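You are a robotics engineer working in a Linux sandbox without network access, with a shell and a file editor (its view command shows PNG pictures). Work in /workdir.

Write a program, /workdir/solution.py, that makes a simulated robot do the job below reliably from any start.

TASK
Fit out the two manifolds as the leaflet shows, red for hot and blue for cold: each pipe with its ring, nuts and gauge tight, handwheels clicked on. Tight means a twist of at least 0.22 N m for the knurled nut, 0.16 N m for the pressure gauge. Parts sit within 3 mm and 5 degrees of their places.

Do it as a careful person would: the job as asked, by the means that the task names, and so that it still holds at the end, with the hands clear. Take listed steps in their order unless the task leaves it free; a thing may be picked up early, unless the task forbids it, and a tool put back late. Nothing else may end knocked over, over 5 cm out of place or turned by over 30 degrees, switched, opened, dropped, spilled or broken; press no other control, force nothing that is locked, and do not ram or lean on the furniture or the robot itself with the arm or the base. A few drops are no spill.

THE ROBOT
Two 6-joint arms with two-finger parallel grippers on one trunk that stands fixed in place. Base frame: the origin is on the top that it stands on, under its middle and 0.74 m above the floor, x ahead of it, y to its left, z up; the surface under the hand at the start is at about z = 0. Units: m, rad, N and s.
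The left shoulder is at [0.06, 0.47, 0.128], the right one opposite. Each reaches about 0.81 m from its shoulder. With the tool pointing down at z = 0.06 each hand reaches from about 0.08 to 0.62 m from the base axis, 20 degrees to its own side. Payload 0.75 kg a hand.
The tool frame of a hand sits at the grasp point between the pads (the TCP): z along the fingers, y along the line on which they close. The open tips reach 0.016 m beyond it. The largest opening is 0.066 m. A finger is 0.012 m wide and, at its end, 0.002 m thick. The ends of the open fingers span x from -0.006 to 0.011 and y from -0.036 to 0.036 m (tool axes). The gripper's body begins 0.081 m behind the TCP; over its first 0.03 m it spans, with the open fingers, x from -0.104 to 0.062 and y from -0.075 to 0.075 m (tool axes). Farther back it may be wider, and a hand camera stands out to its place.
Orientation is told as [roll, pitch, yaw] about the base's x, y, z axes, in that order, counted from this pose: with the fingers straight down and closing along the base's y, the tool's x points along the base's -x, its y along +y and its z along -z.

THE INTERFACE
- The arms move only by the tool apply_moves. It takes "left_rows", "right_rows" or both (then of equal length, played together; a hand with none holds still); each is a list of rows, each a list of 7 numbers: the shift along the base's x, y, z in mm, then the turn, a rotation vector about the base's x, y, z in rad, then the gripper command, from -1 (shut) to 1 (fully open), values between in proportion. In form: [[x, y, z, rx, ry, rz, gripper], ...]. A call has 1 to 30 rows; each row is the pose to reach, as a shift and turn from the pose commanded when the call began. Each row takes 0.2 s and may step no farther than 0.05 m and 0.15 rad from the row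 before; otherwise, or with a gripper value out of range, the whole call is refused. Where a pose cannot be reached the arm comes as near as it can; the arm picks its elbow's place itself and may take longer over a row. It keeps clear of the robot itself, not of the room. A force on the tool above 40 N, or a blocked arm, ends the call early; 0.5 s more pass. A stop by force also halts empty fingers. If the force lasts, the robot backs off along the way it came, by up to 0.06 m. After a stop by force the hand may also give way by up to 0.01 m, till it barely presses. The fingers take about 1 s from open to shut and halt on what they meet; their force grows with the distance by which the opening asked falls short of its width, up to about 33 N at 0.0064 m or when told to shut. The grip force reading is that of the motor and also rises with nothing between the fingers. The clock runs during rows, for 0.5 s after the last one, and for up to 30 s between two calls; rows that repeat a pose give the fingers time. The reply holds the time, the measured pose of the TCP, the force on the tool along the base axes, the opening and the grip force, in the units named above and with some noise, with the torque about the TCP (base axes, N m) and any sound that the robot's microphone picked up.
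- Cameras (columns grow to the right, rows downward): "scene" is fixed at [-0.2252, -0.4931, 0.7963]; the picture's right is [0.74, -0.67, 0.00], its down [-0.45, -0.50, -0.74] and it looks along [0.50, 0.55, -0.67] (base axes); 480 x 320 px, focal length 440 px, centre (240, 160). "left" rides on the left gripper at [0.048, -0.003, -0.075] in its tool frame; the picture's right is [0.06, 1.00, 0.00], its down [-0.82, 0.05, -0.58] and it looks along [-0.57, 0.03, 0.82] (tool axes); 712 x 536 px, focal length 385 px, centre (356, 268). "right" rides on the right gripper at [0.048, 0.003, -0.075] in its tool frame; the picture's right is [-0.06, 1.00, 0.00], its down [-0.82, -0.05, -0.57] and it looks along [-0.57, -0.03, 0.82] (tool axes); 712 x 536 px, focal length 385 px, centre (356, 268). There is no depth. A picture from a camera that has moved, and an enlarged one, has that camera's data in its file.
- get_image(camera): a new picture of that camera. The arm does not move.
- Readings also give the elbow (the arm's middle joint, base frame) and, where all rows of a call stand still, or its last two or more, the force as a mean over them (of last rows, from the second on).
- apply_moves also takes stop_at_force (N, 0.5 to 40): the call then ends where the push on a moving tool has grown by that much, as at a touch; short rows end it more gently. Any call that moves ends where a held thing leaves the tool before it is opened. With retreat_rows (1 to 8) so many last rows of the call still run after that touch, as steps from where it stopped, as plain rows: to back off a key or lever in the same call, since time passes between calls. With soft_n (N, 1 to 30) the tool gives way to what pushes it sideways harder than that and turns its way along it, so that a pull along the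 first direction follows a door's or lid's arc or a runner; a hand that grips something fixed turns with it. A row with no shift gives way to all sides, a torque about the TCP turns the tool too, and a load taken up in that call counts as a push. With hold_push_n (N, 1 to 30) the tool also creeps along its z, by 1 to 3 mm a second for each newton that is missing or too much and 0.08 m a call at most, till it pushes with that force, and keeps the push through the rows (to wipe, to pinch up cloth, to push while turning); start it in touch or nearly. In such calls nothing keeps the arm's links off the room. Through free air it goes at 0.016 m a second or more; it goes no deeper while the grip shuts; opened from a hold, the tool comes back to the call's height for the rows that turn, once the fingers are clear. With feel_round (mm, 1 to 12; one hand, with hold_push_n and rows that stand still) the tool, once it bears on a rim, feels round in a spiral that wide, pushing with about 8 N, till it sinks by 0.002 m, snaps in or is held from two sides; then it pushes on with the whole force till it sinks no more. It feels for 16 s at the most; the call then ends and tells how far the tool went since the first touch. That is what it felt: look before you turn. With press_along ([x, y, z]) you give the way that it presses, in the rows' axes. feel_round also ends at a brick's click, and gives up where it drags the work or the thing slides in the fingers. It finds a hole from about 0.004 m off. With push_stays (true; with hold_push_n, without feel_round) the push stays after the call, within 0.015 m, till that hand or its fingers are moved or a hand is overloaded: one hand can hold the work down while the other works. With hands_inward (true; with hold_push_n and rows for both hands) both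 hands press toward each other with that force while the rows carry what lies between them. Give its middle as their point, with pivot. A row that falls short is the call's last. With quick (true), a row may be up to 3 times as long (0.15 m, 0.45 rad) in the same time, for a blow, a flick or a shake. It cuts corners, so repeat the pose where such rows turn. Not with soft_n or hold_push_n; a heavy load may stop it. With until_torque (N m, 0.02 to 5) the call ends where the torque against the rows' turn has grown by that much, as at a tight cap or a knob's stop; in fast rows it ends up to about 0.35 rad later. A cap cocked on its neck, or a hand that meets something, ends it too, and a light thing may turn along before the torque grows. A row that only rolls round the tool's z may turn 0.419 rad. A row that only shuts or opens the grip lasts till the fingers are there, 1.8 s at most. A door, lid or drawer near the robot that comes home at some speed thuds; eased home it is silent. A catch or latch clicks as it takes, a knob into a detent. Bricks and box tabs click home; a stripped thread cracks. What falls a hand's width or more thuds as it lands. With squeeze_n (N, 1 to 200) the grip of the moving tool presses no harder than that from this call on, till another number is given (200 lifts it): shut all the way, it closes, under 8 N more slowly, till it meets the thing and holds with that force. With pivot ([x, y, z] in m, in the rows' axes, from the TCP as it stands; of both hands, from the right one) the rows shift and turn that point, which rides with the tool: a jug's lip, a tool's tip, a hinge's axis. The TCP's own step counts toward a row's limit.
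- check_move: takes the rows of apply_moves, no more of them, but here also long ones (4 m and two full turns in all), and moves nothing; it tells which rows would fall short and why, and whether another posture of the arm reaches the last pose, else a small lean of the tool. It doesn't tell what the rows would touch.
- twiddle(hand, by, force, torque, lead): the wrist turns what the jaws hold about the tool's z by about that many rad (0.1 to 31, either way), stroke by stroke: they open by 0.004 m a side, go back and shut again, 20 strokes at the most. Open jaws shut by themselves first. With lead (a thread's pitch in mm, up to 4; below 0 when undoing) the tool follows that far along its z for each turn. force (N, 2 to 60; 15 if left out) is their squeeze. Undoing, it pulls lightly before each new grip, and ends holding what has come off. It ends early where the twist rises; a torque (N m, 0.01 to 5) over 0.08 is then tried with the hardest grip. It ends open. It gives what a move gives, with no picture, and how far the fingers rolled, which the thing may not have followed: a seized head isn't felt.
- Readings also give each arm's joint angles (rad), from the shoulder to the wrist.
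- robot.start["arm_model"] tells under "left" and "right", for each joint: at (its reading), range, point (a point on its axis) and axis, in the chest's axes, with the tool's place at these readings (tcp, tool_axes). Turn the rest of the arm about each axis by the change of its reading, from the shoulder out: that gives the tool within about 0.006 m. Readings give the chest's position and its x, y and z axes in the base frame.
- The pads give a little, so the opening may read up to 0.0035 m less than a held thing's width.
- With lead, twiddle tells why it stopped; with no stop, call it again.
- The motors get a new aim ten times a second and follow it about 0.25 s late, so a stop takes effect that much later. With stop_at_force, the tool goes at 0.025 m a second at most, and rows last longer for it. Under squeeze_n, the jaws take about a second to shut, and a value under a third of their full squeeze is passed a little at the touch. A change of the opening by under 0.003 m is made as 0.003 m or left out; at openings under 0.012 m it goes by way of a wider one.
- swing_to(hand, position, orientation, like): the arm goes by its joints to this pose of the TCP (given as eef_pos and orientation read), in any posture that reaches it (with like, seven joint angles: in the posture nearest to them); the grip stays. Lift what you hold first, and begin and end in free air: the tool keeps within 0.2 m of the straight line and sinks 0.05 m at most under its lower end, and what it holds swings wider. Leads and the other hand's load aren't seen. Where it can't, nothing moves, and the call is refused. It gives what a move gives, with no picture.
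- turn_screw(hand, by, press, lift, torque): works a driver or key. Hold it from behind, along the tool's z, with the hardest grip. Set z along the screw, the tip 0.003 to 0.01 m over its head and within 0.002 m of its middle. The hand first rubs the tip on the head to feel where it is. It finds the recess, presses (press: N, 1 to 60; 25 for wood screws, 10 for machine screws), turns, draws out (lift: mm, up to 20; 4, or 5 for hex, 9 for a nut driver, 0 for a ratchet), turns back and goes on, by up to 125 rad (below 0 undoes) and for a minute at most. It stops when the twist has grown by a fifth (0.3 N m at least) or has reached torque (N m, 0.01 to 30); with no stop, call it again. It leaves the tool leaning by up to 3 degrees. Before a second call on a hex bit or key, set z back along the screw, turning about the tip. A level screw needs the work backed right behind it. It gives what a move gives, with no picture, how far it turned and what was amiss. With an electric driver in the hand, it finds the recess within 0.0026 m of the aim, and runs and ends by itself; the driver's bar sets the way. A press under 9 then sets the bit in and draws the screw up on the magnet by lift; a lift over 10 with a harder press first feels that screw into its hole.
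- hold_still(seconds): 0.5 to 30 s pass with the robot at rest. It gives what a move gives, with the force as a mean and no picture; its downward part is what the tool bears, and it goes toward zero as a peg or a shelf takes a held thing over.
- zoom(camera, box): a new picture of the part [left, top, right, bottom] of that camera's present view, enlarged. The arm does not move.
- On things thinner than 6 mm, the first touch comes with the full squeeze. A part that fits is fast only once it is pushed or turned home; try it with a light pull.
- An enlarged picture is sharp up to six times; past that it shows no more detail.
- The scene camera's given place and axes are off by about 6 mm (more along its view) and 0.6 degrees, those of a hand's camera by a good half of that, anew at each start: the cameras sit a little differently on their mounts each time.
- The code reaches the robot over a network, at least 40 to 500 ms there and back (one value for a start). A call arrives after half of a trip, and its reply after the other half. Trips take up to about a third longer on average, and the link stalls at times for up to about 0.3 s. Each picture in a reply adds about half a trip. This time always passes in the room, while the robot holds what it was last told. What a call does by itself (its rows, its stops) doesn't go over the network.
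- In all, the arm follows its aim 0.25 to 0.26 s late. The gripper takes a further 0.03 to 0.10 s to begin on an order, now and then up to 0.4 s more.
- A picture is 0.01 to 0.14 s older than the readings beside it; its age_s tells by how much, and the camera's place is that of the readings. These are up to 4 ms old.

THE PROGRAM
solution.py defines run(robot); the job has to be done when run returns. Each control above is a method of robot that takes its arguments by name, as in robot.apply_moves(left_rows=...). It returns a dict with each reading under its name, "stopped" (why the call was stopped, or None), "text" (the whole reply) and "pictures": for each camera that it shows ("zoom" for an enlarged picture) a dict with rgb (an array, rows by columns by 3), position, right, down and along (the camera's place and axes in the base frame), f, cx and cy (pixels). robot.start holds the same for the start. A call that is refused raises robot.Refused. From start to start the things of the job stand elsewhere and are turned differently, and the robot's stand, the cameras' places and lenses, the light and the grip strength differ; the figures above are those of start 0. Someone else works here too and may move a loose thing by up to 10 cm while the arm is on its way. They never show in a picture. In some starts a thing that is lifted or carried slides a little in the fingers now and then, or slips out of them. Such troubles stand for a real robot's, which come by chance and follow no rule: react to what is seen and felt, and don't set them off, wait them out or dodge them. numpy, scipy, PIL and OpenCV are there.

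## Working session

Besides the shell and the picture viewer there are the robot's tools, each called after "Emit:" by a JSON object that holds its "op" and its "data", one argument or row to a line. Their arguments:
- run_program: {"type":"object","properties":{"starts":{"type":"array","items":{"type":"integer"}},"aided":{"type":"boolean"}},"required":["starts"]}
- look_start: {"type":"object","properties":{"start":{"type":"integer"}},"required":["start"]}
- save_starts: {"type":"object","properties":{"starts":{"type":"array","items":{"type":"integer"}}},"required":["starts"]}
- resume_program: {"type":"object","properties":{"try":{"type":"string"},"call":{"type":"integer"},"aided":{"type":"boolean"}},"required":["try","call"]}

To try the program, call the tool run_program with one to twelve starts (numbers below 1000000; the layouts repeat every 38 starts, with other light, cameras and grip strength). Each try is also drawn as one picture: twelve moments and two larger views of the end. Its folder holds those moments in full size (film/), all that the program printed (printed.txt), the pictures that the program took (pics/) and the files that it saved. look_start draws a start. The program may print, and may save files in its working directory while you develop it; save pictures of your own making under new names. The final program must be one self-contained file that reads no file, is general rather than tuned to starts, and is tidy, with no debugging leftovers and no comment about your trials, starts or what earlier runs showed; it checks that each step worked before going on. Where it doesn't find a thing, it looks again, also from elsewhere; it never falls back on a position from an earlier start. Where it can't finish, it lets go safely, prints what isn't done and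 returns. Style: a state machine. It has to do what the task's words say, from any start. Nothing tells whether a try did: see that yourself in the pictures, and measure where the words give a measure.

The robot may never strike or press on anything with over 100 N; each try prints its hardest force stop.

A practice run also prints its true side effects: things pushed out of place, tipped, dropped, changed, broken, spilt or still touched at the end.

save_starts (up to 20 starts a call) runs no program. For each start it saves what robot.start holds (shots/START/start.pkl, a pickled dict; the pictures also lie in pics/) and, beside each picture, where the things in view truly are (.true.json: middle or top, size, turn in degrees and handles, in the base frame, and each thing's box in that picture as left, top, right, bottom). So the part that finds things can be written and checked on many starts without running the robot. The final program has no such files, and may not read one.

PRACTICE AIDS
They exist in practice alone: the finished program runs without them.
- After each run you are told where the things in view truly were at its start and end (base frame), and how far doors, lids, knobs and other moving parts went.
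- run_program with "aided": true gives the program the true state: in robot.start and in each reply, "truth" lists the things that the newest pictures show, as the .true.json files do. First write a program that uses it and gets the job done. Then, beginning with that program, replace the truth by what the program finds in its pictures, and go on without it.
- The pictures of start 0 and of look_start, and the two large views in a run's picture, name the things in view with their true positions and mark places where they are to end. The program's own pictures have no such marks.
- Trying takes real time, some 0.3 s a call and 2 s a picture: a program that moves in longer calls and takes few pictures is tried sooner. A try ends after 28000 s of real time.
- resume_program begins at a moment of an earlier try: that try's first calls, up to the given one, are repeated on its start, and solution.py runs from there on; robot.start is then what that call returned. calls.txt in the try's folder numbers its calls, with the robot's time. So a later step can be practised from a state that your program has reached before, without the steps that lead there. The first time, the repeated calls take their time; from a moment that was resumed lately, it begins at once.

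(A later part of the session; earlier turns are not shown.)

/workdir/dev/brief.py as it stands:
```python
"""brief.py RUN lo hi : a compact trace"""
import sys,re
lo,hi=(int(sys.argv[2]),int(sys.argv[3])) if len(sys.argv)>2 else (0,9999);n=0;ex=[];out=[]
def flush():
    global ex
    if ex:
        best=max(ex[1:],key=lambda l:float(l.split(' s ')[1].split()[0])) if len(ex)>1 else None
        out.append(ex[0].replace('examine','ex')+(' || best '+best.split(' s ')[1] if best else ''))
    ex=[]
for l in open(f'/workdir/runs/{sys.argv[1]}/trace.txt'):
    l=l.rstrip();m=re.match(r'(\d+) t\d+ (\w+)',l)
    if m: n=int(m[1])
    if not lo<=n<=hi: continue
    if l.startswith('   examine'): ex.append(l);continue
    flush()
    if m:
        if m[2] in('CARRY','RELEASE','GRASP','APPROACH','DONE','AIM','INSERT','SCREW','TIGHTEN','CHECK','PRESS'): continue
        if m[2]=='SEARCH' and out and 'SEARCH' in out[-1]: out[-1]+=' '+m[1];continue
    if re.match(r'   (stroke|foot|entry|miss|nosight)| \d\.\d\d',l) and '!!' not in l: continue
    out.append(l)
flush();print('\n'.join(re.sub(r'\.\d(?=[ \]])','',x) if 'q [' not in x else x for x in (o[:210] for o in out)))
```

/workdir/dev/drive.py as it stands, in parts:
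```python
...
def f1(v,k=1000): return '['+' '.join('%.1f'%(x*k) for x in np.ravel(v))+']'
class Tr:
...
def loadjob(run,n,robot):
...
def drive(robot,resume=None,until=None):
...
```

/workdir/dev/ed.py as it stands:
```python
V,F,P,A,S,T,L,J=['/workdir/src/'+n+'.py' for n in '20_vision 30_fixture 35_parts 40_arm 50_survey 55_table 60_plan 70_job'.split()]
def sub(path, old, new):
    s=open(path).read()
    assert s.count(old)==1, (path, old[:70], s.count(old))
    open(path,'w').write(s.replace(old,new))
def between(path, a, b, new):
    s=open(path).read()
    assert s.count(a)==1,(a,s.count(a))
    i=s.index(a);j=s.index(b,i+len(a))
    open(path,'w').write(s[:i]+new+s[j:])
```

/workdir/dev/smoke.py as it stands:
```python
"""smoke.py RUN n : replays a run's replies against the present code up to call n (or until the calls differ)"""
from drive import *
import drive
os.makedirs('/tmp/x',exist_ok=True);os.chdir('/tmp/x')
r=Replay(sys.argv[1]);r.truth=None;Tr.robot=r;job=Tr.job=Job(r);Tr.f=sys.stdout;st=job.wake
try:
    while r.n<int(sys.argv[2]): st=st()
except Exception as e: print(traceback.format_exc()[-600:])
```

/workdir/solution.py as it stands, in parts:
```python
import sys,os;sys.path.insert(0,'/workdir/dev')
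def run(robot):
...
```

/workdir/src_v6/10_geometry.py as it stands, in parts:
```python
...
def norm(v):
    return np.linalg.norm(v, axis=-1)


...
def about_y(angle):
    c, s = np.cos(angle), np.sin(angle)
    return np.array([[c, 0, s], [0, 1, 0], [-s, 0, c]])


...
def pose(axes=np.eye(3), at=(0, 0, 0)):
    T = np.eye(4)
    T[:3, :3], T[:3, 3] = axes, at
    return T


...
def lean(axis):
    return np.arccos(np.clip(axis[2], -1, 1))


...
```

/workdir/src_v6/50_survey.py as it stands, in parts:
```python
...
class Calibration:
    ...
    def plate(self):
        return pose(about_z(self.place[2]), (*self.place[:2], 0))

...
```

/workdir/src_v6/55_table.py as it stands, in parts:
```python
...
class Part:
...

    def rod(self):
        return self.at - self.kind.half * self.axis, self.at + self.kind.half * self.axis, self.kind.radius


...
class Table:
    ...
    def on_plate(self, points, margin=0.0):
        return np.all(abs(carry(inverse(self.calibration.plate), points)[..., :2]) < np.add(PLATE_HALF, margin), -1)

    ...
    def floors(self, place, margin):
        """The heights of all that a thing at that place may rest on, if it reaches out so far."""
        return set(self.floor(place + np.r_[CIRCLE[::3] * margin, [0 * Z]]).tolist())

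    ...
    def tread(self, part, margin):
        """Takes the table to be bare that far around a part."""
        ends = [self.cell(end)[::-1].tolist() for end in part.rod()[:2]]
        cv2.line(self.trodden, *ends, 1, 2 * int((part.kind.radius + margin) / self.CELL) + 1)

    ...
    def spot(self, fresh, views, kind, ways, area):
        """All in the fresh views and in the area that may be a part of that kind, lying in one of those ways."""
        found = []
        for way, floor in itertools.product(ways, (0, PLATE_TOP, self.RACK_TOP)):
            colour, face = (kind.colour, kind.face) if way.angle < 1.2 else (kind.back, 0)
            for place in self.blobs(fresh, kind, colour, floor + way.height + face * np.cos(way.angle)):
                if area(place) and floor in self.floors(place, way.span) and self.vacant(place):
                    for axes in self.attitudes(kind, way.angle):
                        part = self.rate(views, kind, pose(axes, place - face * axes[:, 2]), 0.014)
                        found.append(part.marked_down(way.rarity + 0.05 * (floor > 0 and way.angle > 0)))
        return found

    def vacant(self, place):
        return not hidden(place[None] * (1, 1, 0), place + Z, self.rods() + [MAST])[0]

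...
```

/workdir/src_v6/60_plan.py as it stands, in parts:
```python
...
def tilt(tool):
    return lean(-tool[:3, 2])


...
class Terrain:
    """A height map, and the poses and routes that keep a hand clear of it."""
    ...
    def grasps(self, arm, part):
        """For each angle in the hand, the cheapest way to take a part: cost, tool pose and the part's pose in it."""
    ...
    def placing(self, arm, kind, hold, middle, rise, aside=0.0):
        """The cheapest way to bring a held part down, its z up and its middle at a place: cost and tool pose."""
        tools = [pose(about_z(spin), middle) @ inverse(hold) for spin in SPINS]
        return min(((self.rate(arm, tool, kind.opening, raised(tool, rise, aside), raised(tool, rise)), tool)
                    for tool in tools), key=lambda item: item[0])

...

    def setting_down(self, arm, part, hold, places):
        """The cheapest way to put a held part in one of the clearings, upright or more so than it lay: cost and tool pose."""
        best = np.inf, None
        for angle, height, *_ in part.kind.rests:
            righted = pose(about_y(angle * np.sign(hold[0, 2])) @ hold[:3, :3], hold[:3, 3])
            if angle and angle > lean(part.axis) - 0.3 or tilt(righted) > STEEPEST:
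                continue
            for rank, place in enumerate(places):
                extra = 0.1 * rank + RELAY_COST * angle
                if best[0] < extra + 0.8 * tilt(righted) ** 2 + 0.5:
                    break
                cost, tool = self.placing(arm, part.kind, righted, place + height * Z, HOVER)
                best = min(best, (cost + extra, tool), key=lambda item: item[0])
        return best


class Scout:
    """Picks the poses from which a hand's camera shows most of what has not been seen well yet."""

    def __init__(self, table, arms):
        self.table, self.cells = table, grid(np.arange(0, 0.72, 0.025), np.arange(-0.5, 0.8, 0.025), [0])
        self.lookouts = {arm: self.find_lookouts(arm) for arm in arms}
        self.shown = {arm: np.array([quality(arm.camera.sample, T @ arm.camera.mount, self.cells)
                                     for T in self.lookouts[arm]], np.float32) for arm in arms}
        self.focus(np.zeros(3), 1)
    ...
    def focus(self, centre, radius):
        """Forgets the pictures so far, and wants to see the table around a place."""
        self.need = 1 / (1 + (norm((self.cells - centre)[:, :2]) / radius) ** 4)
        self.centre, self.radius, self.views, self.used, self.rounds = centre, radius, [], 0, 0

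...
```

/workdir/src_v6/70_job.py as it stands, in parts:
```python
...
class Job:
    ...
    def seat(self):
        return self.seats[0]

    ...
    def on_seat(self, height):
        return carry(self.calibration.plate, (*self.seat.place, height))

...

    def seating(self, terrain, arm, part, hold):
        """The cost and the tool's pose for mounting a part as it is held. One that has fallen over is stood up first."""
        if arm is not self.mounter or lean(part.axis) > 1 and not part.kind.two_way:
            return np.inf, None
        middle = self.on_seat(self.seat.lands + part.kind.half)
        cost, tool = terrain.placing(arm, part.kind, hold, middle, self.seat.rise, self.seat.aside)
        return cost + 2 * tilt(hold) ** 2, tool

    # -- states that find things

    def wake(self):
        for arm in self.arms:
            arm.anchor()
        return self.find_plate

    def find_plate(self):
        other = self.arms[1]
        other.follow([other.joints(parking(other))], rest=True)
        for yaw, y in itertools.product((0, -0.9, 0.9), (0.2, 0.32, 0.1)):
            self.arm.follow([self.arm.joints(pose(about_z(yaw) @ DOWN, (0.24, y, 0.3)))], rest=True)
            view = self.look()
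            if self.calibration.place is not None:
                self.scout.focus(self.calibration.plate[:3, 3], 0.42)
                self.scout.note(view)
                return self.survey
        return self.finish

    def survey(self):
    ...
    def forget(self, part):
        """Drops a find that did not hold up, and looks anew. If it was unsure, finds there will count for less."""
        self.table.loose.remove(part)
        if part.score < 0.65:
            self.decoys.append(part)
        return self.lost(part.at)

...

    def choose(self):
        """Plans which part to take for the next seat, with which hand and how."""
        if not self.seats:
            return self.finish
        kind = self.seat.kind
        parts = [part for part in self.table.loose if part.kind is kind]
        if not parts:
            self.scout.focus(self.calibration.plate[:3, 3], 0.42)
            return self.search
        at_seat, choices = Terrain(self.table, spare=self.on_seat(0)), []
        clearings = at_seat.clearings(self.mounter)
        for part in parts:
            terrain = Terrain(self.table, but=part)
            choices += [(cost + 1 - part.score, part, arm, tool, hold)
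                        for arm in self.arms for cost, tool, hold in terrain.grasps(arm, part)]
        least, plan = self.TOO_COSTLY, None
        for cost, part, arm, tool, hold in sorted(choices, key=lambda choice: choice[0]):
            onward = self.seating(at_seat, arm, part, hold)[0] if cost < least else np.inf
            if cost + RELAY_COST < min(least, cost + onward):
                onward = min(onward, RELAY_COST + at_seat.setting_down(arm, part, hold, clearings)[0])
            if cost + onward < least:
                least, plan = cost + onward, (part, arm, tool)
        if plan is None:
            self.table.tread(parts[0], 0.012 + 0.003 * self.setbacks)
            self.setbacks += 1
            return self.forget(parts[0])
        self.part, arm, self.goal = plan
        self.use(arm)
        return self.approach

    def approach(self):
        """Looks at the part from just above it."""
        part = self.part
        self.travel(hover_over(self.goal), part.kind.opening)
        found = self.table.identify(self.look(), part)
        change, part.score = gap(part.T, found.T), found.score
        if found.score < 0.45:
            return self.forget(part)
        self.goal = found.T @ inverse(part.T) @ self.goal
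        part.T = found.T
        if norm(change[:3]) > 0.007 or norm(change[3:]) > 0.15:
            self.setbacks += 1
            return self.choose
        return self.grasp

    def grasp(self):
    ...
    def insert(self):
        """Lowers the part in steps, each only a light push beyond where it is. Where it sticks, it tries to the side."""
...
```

```bash
cd /workdir; cat > /tmp/e1.py <<'E'
import sys;sys.path.insert(0,'/workdir/dev')
from ed import *
between(J,'''    def choose(self):''','''    def approach(self):''','''    def choose(self):
        """Picks the part to take for the next seat; or, if that is hemmed in, a neighbour to move out of the way."""
        if not self.seats:
            return self.finish
        kind, loose = self.seat.kind, self.table.loose
        parts = [part for part in loose if part.kind is kind]
        if not parts:
            self.scout.focus(self.calibration.plate[:3, 3], 0.42)
            return self.search
        cost, plan = self.fetching(parts)
        for other in [other for other in loose if other.kind is not kind and any(map(other.adjoins, parts))]:
            if cost > 2 * RELAY_COST:
                moving, way = self.fetching([other])
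                loose.remove(other)
                moving += self.fetching(parts)[0]
                loose.append(other)
                if moving < cost:
                    cost, plan = moving, way
        if plan is None:
            self.table.tread(parts[0], 0.012 + 0.003 * self.setbacks)
            self.setbacks += 1
            return self.forget(parts[0])
        self.part, arm, self.goal = plan
        self.use(arm)
        return self.approach

''')
between(J,'''    def seating(self''','''    # -- states that find things''','''    def seating(self, terrain, arm, part, hold):
        """The cost and the tool's pose for mounting a part as it is held. A fallen one has to be stood up first."""
        fallen = lean(part.axis) > 1 and not part.kind.two_way
        if fallen or arm is not self.mounter or part.kind is not self.seat.kind:
            return np.inf, None
        middle = self.on_seat(self.seat.lands + part.kind.half)
        cost, tool = terrain.placing(arm, part.kind, hold, middle, self.seat.rise, self.seat.aside)
        return cost + 2 * tilt(hold) ** 2, tool

    def fetching(self, parts):
        """The cheapest way to bring one of the parts to the seat or to a clearing: cost, and part, arm and grasp."""
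        at_seat, choices = Terrain(self.table, spare=self.on_seat(0)), []
        clearings = at_seat.clearings(self.mounter)
        for part in parts:
            terrain = Terrain(self.table, but=part)
            choices += [(cost + 1 - part.score, part, arm, tool, hold)
                        for arm in self.arms for cost, tool, hold in terrain.grasps(arm, part)]
        least, plan = self.TOO_COSTLY, None
        for cost, part, arm, tool, hold in sorted(choices, key=lambda choice: choice[0]):
            onward = self.seating(at_seat, arm, part, hold)[0] if cost < least else np.inf
            if cost + RELAY_COST < min(least, cost + onward):
                onward = min(onward, RELAY_COST + at_seat.setting_down(arm, part, hold, clearings)[0])
            if cost + onward < least:
                least, plan = cost + onward, (part, arm, tool)
        return least, plan

''')
sub(T,'''    def rod(self):
        return self.at -''','''    def adjoins(self, other):
        return norm(self.at - other.at) < sum(max(part.kind.radius, part.kind.half) for part in (self, other)) + 0.025

    def rod(self):
        return self.at -''')
between(L,'''    def setting_down(self''','''class Scout''','''    def setting_down(self, arm, part, hold, places):
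        """The cheapest way to put a held part in a clearing, best more upright than it lay: cost and tool pose."""
        best = np.inf, None
        for angle, height, *_ in part.kind.rests:
            righted = pose(about_y(angle * np.sign(hold[0, 2])) @ hold[:3, :3], hold[:3, 3])
            gain = lean(part.axis) - angle
            if gain < -0.3 or tilt(righted) > STEEPEST:
                continue
            for rank, place in enumerate(places):
                extra = 0.1 * rank + RELAY_COST * (angle + (angle > 0 and gain < 0.3))
                if best[0] < extra + 0.8 * tilt(righted) ** 2 + 0.5:
                    break
                cost, tool = self.placing(arm, part.kind, righted, place + height * Z, HOVER)
                best = min(best, (cost + extra, tool), key=lambda item: item[0])
        return best


''')
sub(T,'''        """All in the fresh views and in the area that may be a part of that kind, lying in one of those ways."""''','''        """All in the fresh views and in the area that may be a part of that kind, lying in one of those ways.

        A grey part that has fallen over can't be told from the plate and its brackets.
        """''')
sub(T,'''                if area(place) and floor in self.floors(place, way.span) and self.vacant(place):
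''','''                blends = colour == GREY and way.angle > 0 and self.on_plate(place, 0.02)
                if area(place) and floor in self.floors(place, way.span) and self.vacant(place) and not blends:
''')
E
python /tmp/e1.py; cat > dev/chooseat.py <<'E'
"""chooseat.py RUN n.. : what choose would do now in a saved state"""
from drive import *
class R: n=0;last={'time':0}
for n in sys.argv[2:]:
    job,st=loadjob(sys.argv[1],int(n),R);job.use=lambda a:setattr(job,'arm',a);Tr.robot=R;Tr.f=None
    f=job.fetching
    def g(parts):
        t=time.process_time();c,p=f(parts);print('   fetching',parts[0].kind.name,round(c,1),p and (p[1].side,f1(p[0].at),round(tilt(p[2]),2)),'cpu %.1f'%(time.process_time()-t));return c,p
    job.fetching=g
    nxt=job.choose();print(n,job.seat.name,'->',nxt.__name__,job.part and job.part.kind.name)
E
cd dev; python chooseat.py 036_start68 170 191; grep -n -B1 "crowd 6.2" ../runs/033_start26/trace.txt;  grep -B1 "crowd 14.7" ../runs/036_start43/trace.txt
```

```text
   fetching ring 1.4 ('left', '[498.8 288.4 4.5]', np.float64(0.4)) cpu 1.1
170 ring on the cold manifold -> approach ring
   fetching ring 10.5 ('left', '[466.0 104.9 4.5]', np.float64(0.0)) cpu 0.6
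   fetching gauge 4.4 ('left', '[445.0 130.1 19.0]', np.float64(0.2)) cpu 0.4
   fetching ring 1.5 ('left', '[466.0 104.9 4.5]', np.float64(0.0)) cpu 0.6
191 ring on the cold manifold -> approach gauge
245-511 t891 CHOOSE l red handwheel on the hot manifold
246:   left [443.5 74.3 9.5] tilt 0.00 q [-0.8 0.8 1.0 0.0 1.3 -0.8] crowd 6.2
127 t225 CHOOSE l blue pipe on the cold manifold
   left [456.5 252.9 10.7] tilt 0.37 q [-0.7 0.4 1.8 0.5 0.9 -1.5] crowd 14.7
```

```bash
cd /workdir/dev; ls ../runs/036_start43/states | grep choose | head -20 | tr '\n' ' '; echo; python brief.py 036_start43 100 330 | cut -c1-170 | head -50
```

```text
0031_choose.pkl 0045_choose.pkl 0067_choose.pkl 0088_choose.pkl 0107_choose.pkl 0125_choose.pkl 0127_choose.pkl 0130_choose.pkl 0145_choose.pkl 0166_choose.pkl 0186_choose.pkl 0200_choose.pkl 0219_choose.pkl 0240_choose.pkl 0258_choose.pkl 0281_choose.pkl 0339_choose.pkl 0364_choose.pkl 0377_choose.pkl 0440_choose.pkl 
103 t185 SEARCH l
   found blue pipe [442 244 8] lean 1 s 0.85
   TRUTH [('[359 206 100]', 0), ('[358 271 100]', 0), ('[440 467 44]', 0), ('[440 243 14]', 99)]
107 t190 CHOOSE l blue pipe on the cold manifold
   left [440.8 467.8 44.0] tilt 0.00 q [-0.0 0.2 1.9 0.0 1.1 -0.0] crowd 0.1
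   ex 110 blue pipe s 0.89 moved [-0 -0 0] T-me [-0 -0 -0] tilt 0
   hold 116 share 0.87 shift [0 -0 -1] turn 0 T-me [0 0 0] tilt 1
   ex 125 blue pipe s 0.93 moved [-0 -0 0] T-me [0 0 -0] tilt 0
125 t219 CHOOSE l blue pipe on the cold manifold
   left [442.2 244.4 8.0] tilt 0.57 q [-0.3 0.7 1.3 -0.4 1.5 2.4] crowd 1.1
   ex 127 blue pipe s 0.70 moved [14 8 2] T-me [-15 -9 3] tilt 99 || best 0.66 moved [-2 -0 -2] T-me [1 0 -1] tilt 99
127 t225 CHOOSE l blue pipe on the cold manifold
   left [456.5 252.9 10.7] tilt 0.37 q [-0.7 0.4 1.8 0.5 0.9 -1.5] crowd 14.7
   ex 130 blue pipe s 0.90 moved [-14 -7 3] T-me [-0 -1 0] tilt 99 || best 0.49 moved [0 -1 -1] T-me [-2 -1 -11] tilt 99
130 t242 CHOOSE l blue pipe on the cold manifold
   left [441.6 245.2 13.7] tilt 0.76 q [-0.3 0.8 1.1 -0.5 1.7 2.4] crowd 2.6
   ex 133 blue pipe s 0.85 moved [-1 -1 0] T-me [0 -0 -0] tilt 99 || best 0.80 moved [0 -0 6] T-me [1 0 -0] tilt 99
   FORCED DROP 138 blue pipe row 13 hand [306 248 219] True
   !! HALT 138 the held thing left the tool (forced)
141 t279 SEARCH l
   found blue pipe [447 273 8] lean 1 s 0.73
   TRUTH [('[359 206 100]', 0), ('[358 271 100]', 0), ('[267 205 100]', 0), ('[447 273 8]', 90)]
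145 t289 CHOOSE l blue pipe on the cold manifold
   left [447.9 273.2 8.0] tilt 0.57 q [-0.2 0.5 1.6 -0.6 1.2 2.1] crowd 4.0
   ex 148 blue pipe s 0.78 moved [-0 0 0] T-me [0 -0 -0] tilt 90 || best 0.80 moved [0 0 0] T-me [-0 -0 -0] tilt 90
   hold 154 share 0.89 shift [0 0 1] turn 1 T-me [-0 0 0] tilt 178
   ex 166 blue pipe s 0.98 moved [-0 0 0] T-me [0 -0 -0] tilt 180
166 t334 CHOOSE l ring on the hot manifold
   left [303.1 593.0 4.5] tilt 0.00 q [0.5 0.0 2.3 0.0 0.8 -0.3] crowd 0.1
   ex 169 ring s 0.95 moved [0 -0 0] T-me [-0 -0 -0] tilt 0
   hold 174 share 0.96 shift [0 0 -0] turn 0 T-me [0 -0 -1] tilt 0
   ex 186 ring s 0.90 moved [0 0 -0] T-me [-0 -0 0] tilt 0
186 t368 CHOOSE l ring on the hot manifold
   left [341.9 638.4 4.5] tilt 0.00 q [0.5 0.2 2.1 -0.0 0.9 0.5] crowd 0.1
   ex 188 ring s 0.96 moved [-0 0 0] T-me [0 -0 -0] tilt 0
   FORCED DROP 193 ring row 14 hand [397 308 207] True
   !! HALT 193 the held thing left the tool (forced)
196 t387 SEARCH l
   found ring [407 472 26] lean 0 s 0.86
   TRUTH [('[473 345 5]', 0), ('[359 206 85]', 0), ('[406 471 29]', 0)]
200 t394 CHOOSE l ring on the hot manifold
   left [407.1 472.4 26.5] tilt 0.00 q [0.0 0.2 2.0 -0.0 0.9 0.0] crowd 0.1
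   ex 202 ring s 0.93 moved [-0 -0 2] T-me [0 -0 0] tilt 0
   hold 207 share 0.98 shift [0 0 -0] turn 0 T-me [0 0 -0] tilt 0
   ex 219 ring s 0.87 moved [0 -0 -0] T-me [-0 0 0] tilt 0
219 t425 CHOOSE l ring on the cold manifold
   left [474.0 345.8 4.5] tilt 0.00 q [-0.3 0.4 1.7 -0.0 1.0 1.3] crowd 0.2
   ex 221 ring s 0.92 moved [-0 0 0] T-me [-0 -0 -0] tilt 0
   hold 227 share 0.98 shift [-0 0 -0] turn 0 T-me [0 0 -0] tilt 0
   ex 240 ring s 0.78 moved [0 -0 -0] T-me [-0 0 0] tilt 0
```

```bash
cd /workdir/dev; cat drops.py; python brief.py 036_start41 0 330 | cut -c1-170 | sed -n 14,70p
```

```text
"""Practice only: opens the fingers in mid-carry, as a slip would."""
from drive import *
import random
class Drop:
    plan={};armed=None;rng=random.Random(0);last=None
_travel=Job.travel
def travel(s,goal,opening=None):
    key=SEATS.index(s.seat) if s.seats else None
    if s.hold is not None and key in Drop.plan:
        Drop.armed=(Drop.plan.pop(key),s.part.kind.width,s.arm.side)
    try: return _travel(s,goal,opening)
    finally: Drop.armed=None
Job.travel=travel
def apply_moves(s,**kw):
    call=Logged.__getattr__(s,'apply_moves')
    if not Drop.armed: return call(**kw)
    share,width,side=Drop.armed;rows=kw.get(side+'_rows')
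    if not rows or len(rows)<7: return call(**kw)
    Drop.armed=None;k=int(share*(len(rows)-6))
    rows=[r[:6]+[2*(width+.008)/.066-1 if i>=k else r[6]] for i,r in enumerate(rows[:k+4])]
    rep=call(**{side+'_rows':rows});text=rep['text']
    rep=dict(call(**{side+'_rows':[[0]*6+[-1]]}));rep['stopped']='the held thing left the tool (forced)'
    Drop.last=Tr.job.part;Tr.say(f"   FORCED DROP {s.n} {Tr.job.part.kind.name} row {k} hand {f1(rep[side+'_eef_pos'])} {'thud' in text}");return rep
Logged.apply_moves=apply_moves
def collect(robot,seed):
    """drops every part once, notes where it lands, takes pictures of it"""
    Drop.rng.seed(seed);Drop.plan={i:Drop.rng.random() for i in range(15)}
    def lost(s,place):
        part=Drop.last;Drop.last=None
        if part is None: s.scout.focus(place,.14);s.setbacks+=1;return s.search
        s.travel(parking(s.arm),FULL_OPENING);s.robot.get_image(camera='scene');ts=list(s.robot.truth)
        s.scout.focus(place,.14)
        try: s.look_out(s.arms[:1]);ts+=s.robot.truth
        except Halt: pass
        name=NAME[part.kind.name.split()[-1]];known=[p.at for p in s.table.loose+s.table.mounted]
        ts=[t for t in ts if t['name']==name and all(norm(carry(Tr.W(),t['centre'])-k)>.012 for k in known)]
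        if not ts: Tr.say('   LANDED',part.kind.name,'unseen')
        else:
            t=ts[0];at=carry(Tr.W(),t['centre']);Tr.say('   LANDED',part.kind.name,t['centre'],'tilt',t['tilt'],'yaw',t['yaw'],'from',f1(place),'plate',bool(s.table.on_plate(at)))
            s.table.mounted.append(Part(part.kind,pose(at=at)))
            if t['tilt']>10:
                s.use(s.arms[0]);az=np.arctan2(*(at-s.arm.shoulder)[1::-1])
                for yaw,hh in ((0,.11),(1.7,.11),(-1.5,.24)):
                    T=down(at*(1,1,0)+hh*Z,az+yaw)
                    if s.arm.reaches(T,.05) and Terrain(s.table).crowding(s.arm,T,finger_points(.066),True)<2:
                        s.travel(T,FULL_OPENING);s.look();Tr.say('   SHOT',s.robot.n,part.kind.name,t['centre'],t['tilt'],t['yaw'])
                savejob(s,'shots')
        s.seats.pop(0);s.start_seat();return s.choose
    Job.lost=lost;drive(robot)
def stress(robot,seed,seats=(0,2,3,5,8,9,10,11,12,13,14)):
    """drops these parts once each, late in the carry, and lets the job recover"""
    Drop.rng.seed(seed);Drop.plan={i:.5+.5*Drop.rng.random() for i in seats}
    _lost=Job.lost
    def lost(s,place):
        if Drop.last is not None: Tr.pending=(Drop.last.kind,s.robot.n);Drop.last=None
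        return _lost(s,place)
    _search=Job.search
    def search(s):
        nxt=_search(s)
        if getattr(Tr,'pending',None):
            kind,_=Tr.pending;Tr.pending=None;name=NAME[kind.name.split()[-1]]
            Tr.say('   TRUTH',[(f1(carry(Tr.W(),t['centre'])),t['tilt']) for t in s.robot.truth if t['name']==name])
        return nxt
    search.__name__='search';Job.search=search;Job.lost=lost;drive(robot)
   found nut [263 -120 12] lean 0 s 0.65
   found nut [485 -40 12] lean 0 s 0.62
   found nut [242 -278 12] lean 0 s 0.61
   found red handwheel [129 92 9] lean 0 s 0.95
   found blue handwheel [168 -275 9] lean 0 s 0.76
   found gauge [339 -159 19] lean 0 s 0.80
31 t64 CHOOSE l red pipe on the hot manifold
   left [270.2 314.2 44.0] tilt 0.00 q [-0.6 -0.1 2.3 0.0 1.0 -0.4] crowd 0.1
   ex 33 red pipe s 0.86 moved [-0 0 0] T-me [0 -0 -0] tilt 0
   FORCED DROP 39 red pipe row 11 hand [363 52 212] False
   !! HALT 39 the held thing left the tool (forced)
   ex 44 red pipe s 0.08 moved [0 -0 -0] T-me [-71 101 -77] tilt 90 || best 0.10 moved [1 0 -0] T-me [-72 100 -77] tilt 90
46 t94 SEARCH l
   found red pipe [294 156 20] lean 1 s 0.64
   TRUTH [('[295 155 23]', 90), ('[390 314 44]', 0), ('[450 314 44]', 0), ('[330 314 44]', 0)]
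50 t101 CHOOSE l red pipe on the hot manifold
   left [390.2 314.8 44.0] tilt 0.00 q [-0.4 0.2 1.9 -0.0 1.1 0.1] crowd 0.1
   ex 52 red pipe s 0.80 moved [-0 0 1] T-me [0 -0 -1] tilt 0
   hold 58 share 0.87 shift [0 0 -0] turn 0 T-me [0 0 -0] tilt 1
   ex 72 red pipe s 0.90 moved [-0 -0 -0] T-me [-0 0 0] tilt 0
72 t131 CHOOSE l red pipe on the hot manifold
72 t131 SEARCH l
   found red pipe [382 58 56] lean 0 s 0.69
76 t139 CHOOSE l red pipe on the hot manifold
   left [382.8 58.4 56.0] tilt 0.00 q [-0.9 0.6 1.1 -0.0 1.4 2.0] crowd 1.9
   ex 79 red pipe s 0.42 moved [-16 -3 0] T-me [-0 -0 43] tilt 0 || best 0.43 moved [-0 0 -0] T-me [0 0 34] tilt 0
79 t149 SEARCH l 83 88 92 96 100 104 108 112 116 120 124 128 132 136
140 t573 SKIP l
140 t573 CHOOSE l blue pipe on the cold manifold
   left [329.6 314.1 44.0] tilt 0.00 q [-0.5 0.0 2.1 0.0 1.0 -0.0] crowd 0.1
   ex 142 blue pipe s 0.85 moved [0 0 1] T-me [0 0 -1] tilt 0
   FORCED DROP 147 blue pipe row 9 hand [298 90 217] True
   !! HALT 147 the held thing left the tool (forced)
150 t616 SEARCH l
   TRUTH [('[295 155 23]', 90), ('[366 54 100]', 0), ('[450 315 44]', 0), ('[401 311 32]', 90)]
154 t624 SEARCH l 159
   found blue pipe [400 311 26] lean 1 s 0.51
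163 t643 CHOOSE l blue pipe on the cold manifold
   left [450.4 314.4 44.0] tilt 0.00 q [-0.4 0.3 1.7 -0.0 1.1 0.1] crowd 0.1
   ex 165 blue pipe s 0.88 moved [-0 0 1] T-me [0 -0 -1] tilt 0
   hold 170 share 0.90 shift [-0 -0 -0] turn 0 T-me [-0 -0 -0] tilt 1
   ex 183 blue pipe s 0.89 moved [-0 0 -0] T-me [0 -0 0] tilt 0
183 t686 CHOOSE l blue pipe on the cold manifold
   left [400.5 311.5 26.9] tilt 0.65 q [-0.1 0.4 1.8 -0.6 1.3 -0.8] crowd 0.3
   ex 185 blue pipe s 0.57 moved [1 -1 4] T-me [-0 2 0] tilt 90 || best 0.77 moved [-1 -2 4] T-me [-1 1 0] tilt 90
185 t693 CHOOSE l blue pipe on the cold manifold
   left [402.2 308.6 8.3] tilt 0.67 q [-0.1 0.4 1.8 -0.7 1.2 2.3] crowd 0.7
   ex 187 blue pipe s 0.34 moved [-5 -13 1] T-me [4 17 22] tilt 90 || best 0.57 moved [-3 0 0] T-me [5 5 13] tilt 90
187 t706 SEARCH l 191 195 199 203 207 211 215 219
   found blue pipe [403 317 26] lean 1 s 0.48
223 t864 CHOOSE l blue pipe on the cold manifold
   left [403.6 317.5 26.9] tilt 0.25 q [-0.6 0.2 1.9 0.3 1.0 -1.9] crowd 0.4
   ex 226 blue pipe s 0.54 moved [7 14 2] T-me [-9 -20 2] tilt 90 || best 0.74 moved [0 2 -2] T-me [1 3 -1] tilt 90
226 t889 CHOOSE l blue pipe on the cold manifold
   left [399.5 308.7 33.5] tilt 0.89 q [-0.0 0.5 1.8 -0.8 1.4 2.4] crowd 0.3
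   ex 229 blue pipe s 0.74 moved [-1 3 -0] T-me [3 -0 -0] tilt 90 || best 0.60 moved [-4 -1 -0] T-me [8 5 14] tilt 90
   FORCED DROP 234 blue pipe row 13 hand [362 232 205] True
```

```bash
cd /workdir/dev; python chooseat.py 036_start43 125 145; ls ../runs/036_start41/states | head -12 | tr '\n' ' '; sed -i 's/sorted(glob.glob(f.\/workdir\/runs\/{run}\/states\/{n:04d}_\*.pkl.),key=os.path.getmtime)\[-1\]/sorted(glob.glob(f"\/workdir\/runs\/{run}\/states\/{n:04d}_{os.environ.get(chr(83),chr(42))}.pkl"),key=os.path.getmtime)[-1]/' drive.py; grep -n "path=sorted" drive.py; S=choose python chooseat.py 036_start41 72
```

```text
   fetching blue pipe 4.6 ('left', '[442.2 244.4 8.0]', np.float64(0.57)) cpu 0.4
125 blue pipe on the cold manifold -> approach blue pipe
   fetching blue pipe 8.5 ('left', '[447.9 273.2 8.0]', np.float64(0.57)) cpu 0.5
145 blue pipe on the cold manifold -> approach blue pipe
0026_search.pkl 0031_choose.pkl 0037_carry.pkl 0046_search.pkl 0050_choose.pkl 0056_carry.pkl 0072_choose.pkl 0072_search.pkl 0076_choose.pkl 0079_search.pkl 0083_search.pkl 0088_search.pkl 41:    path=sorted(glob.glob(f"/workdir/runs/{run}/states/{n:04d}_{os.environ.get(chr(83),chr(42))}.pkl"),key=os.path.getmtime)[-1]
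   fetching red pipe 25 None cpu 0.4
72 red pipe on the hot manifold -> search red pipe
```

```bash
cd /workdir; cat > solution.py <<'E'
import sys;sys.path.insert(0,'/workdir/dev')
from drive import drive
def run(robot): drive(robot)
E
cp -r src src_v7; cd dev; python smoke.py 036_start68 60 | cut -c1-120 | tail -12
```

```text
    arm.follow(path, rest=True)
    ~~~~~~~~~~^^^^^^^^^^^^^^^^^
  File "/workdir/src/40_arm.py", line 237, in follow
    reply = self.send(aims)
  File "/workdir/src/40_arm.py", line 210, in send
    reply = self.take(self.robot.apply_moves(**{self.side + '_rows': rows}, **options))
                      ~~~~~~~~~~~~~~~~~~~~~~^^^^^^^^^^^^^^^^^^^^^^^^^^^^^^^^^^^^^^^^^^
  File "/workdir/dev/lib.py", line 58, in call
    s.n,nm,k,rep=next(s.it);assert nm==name,(s.n,nm,name)
                                   ^^^^^^^^
AssertionError: (59, 'get_image', 'apply_moves')
```

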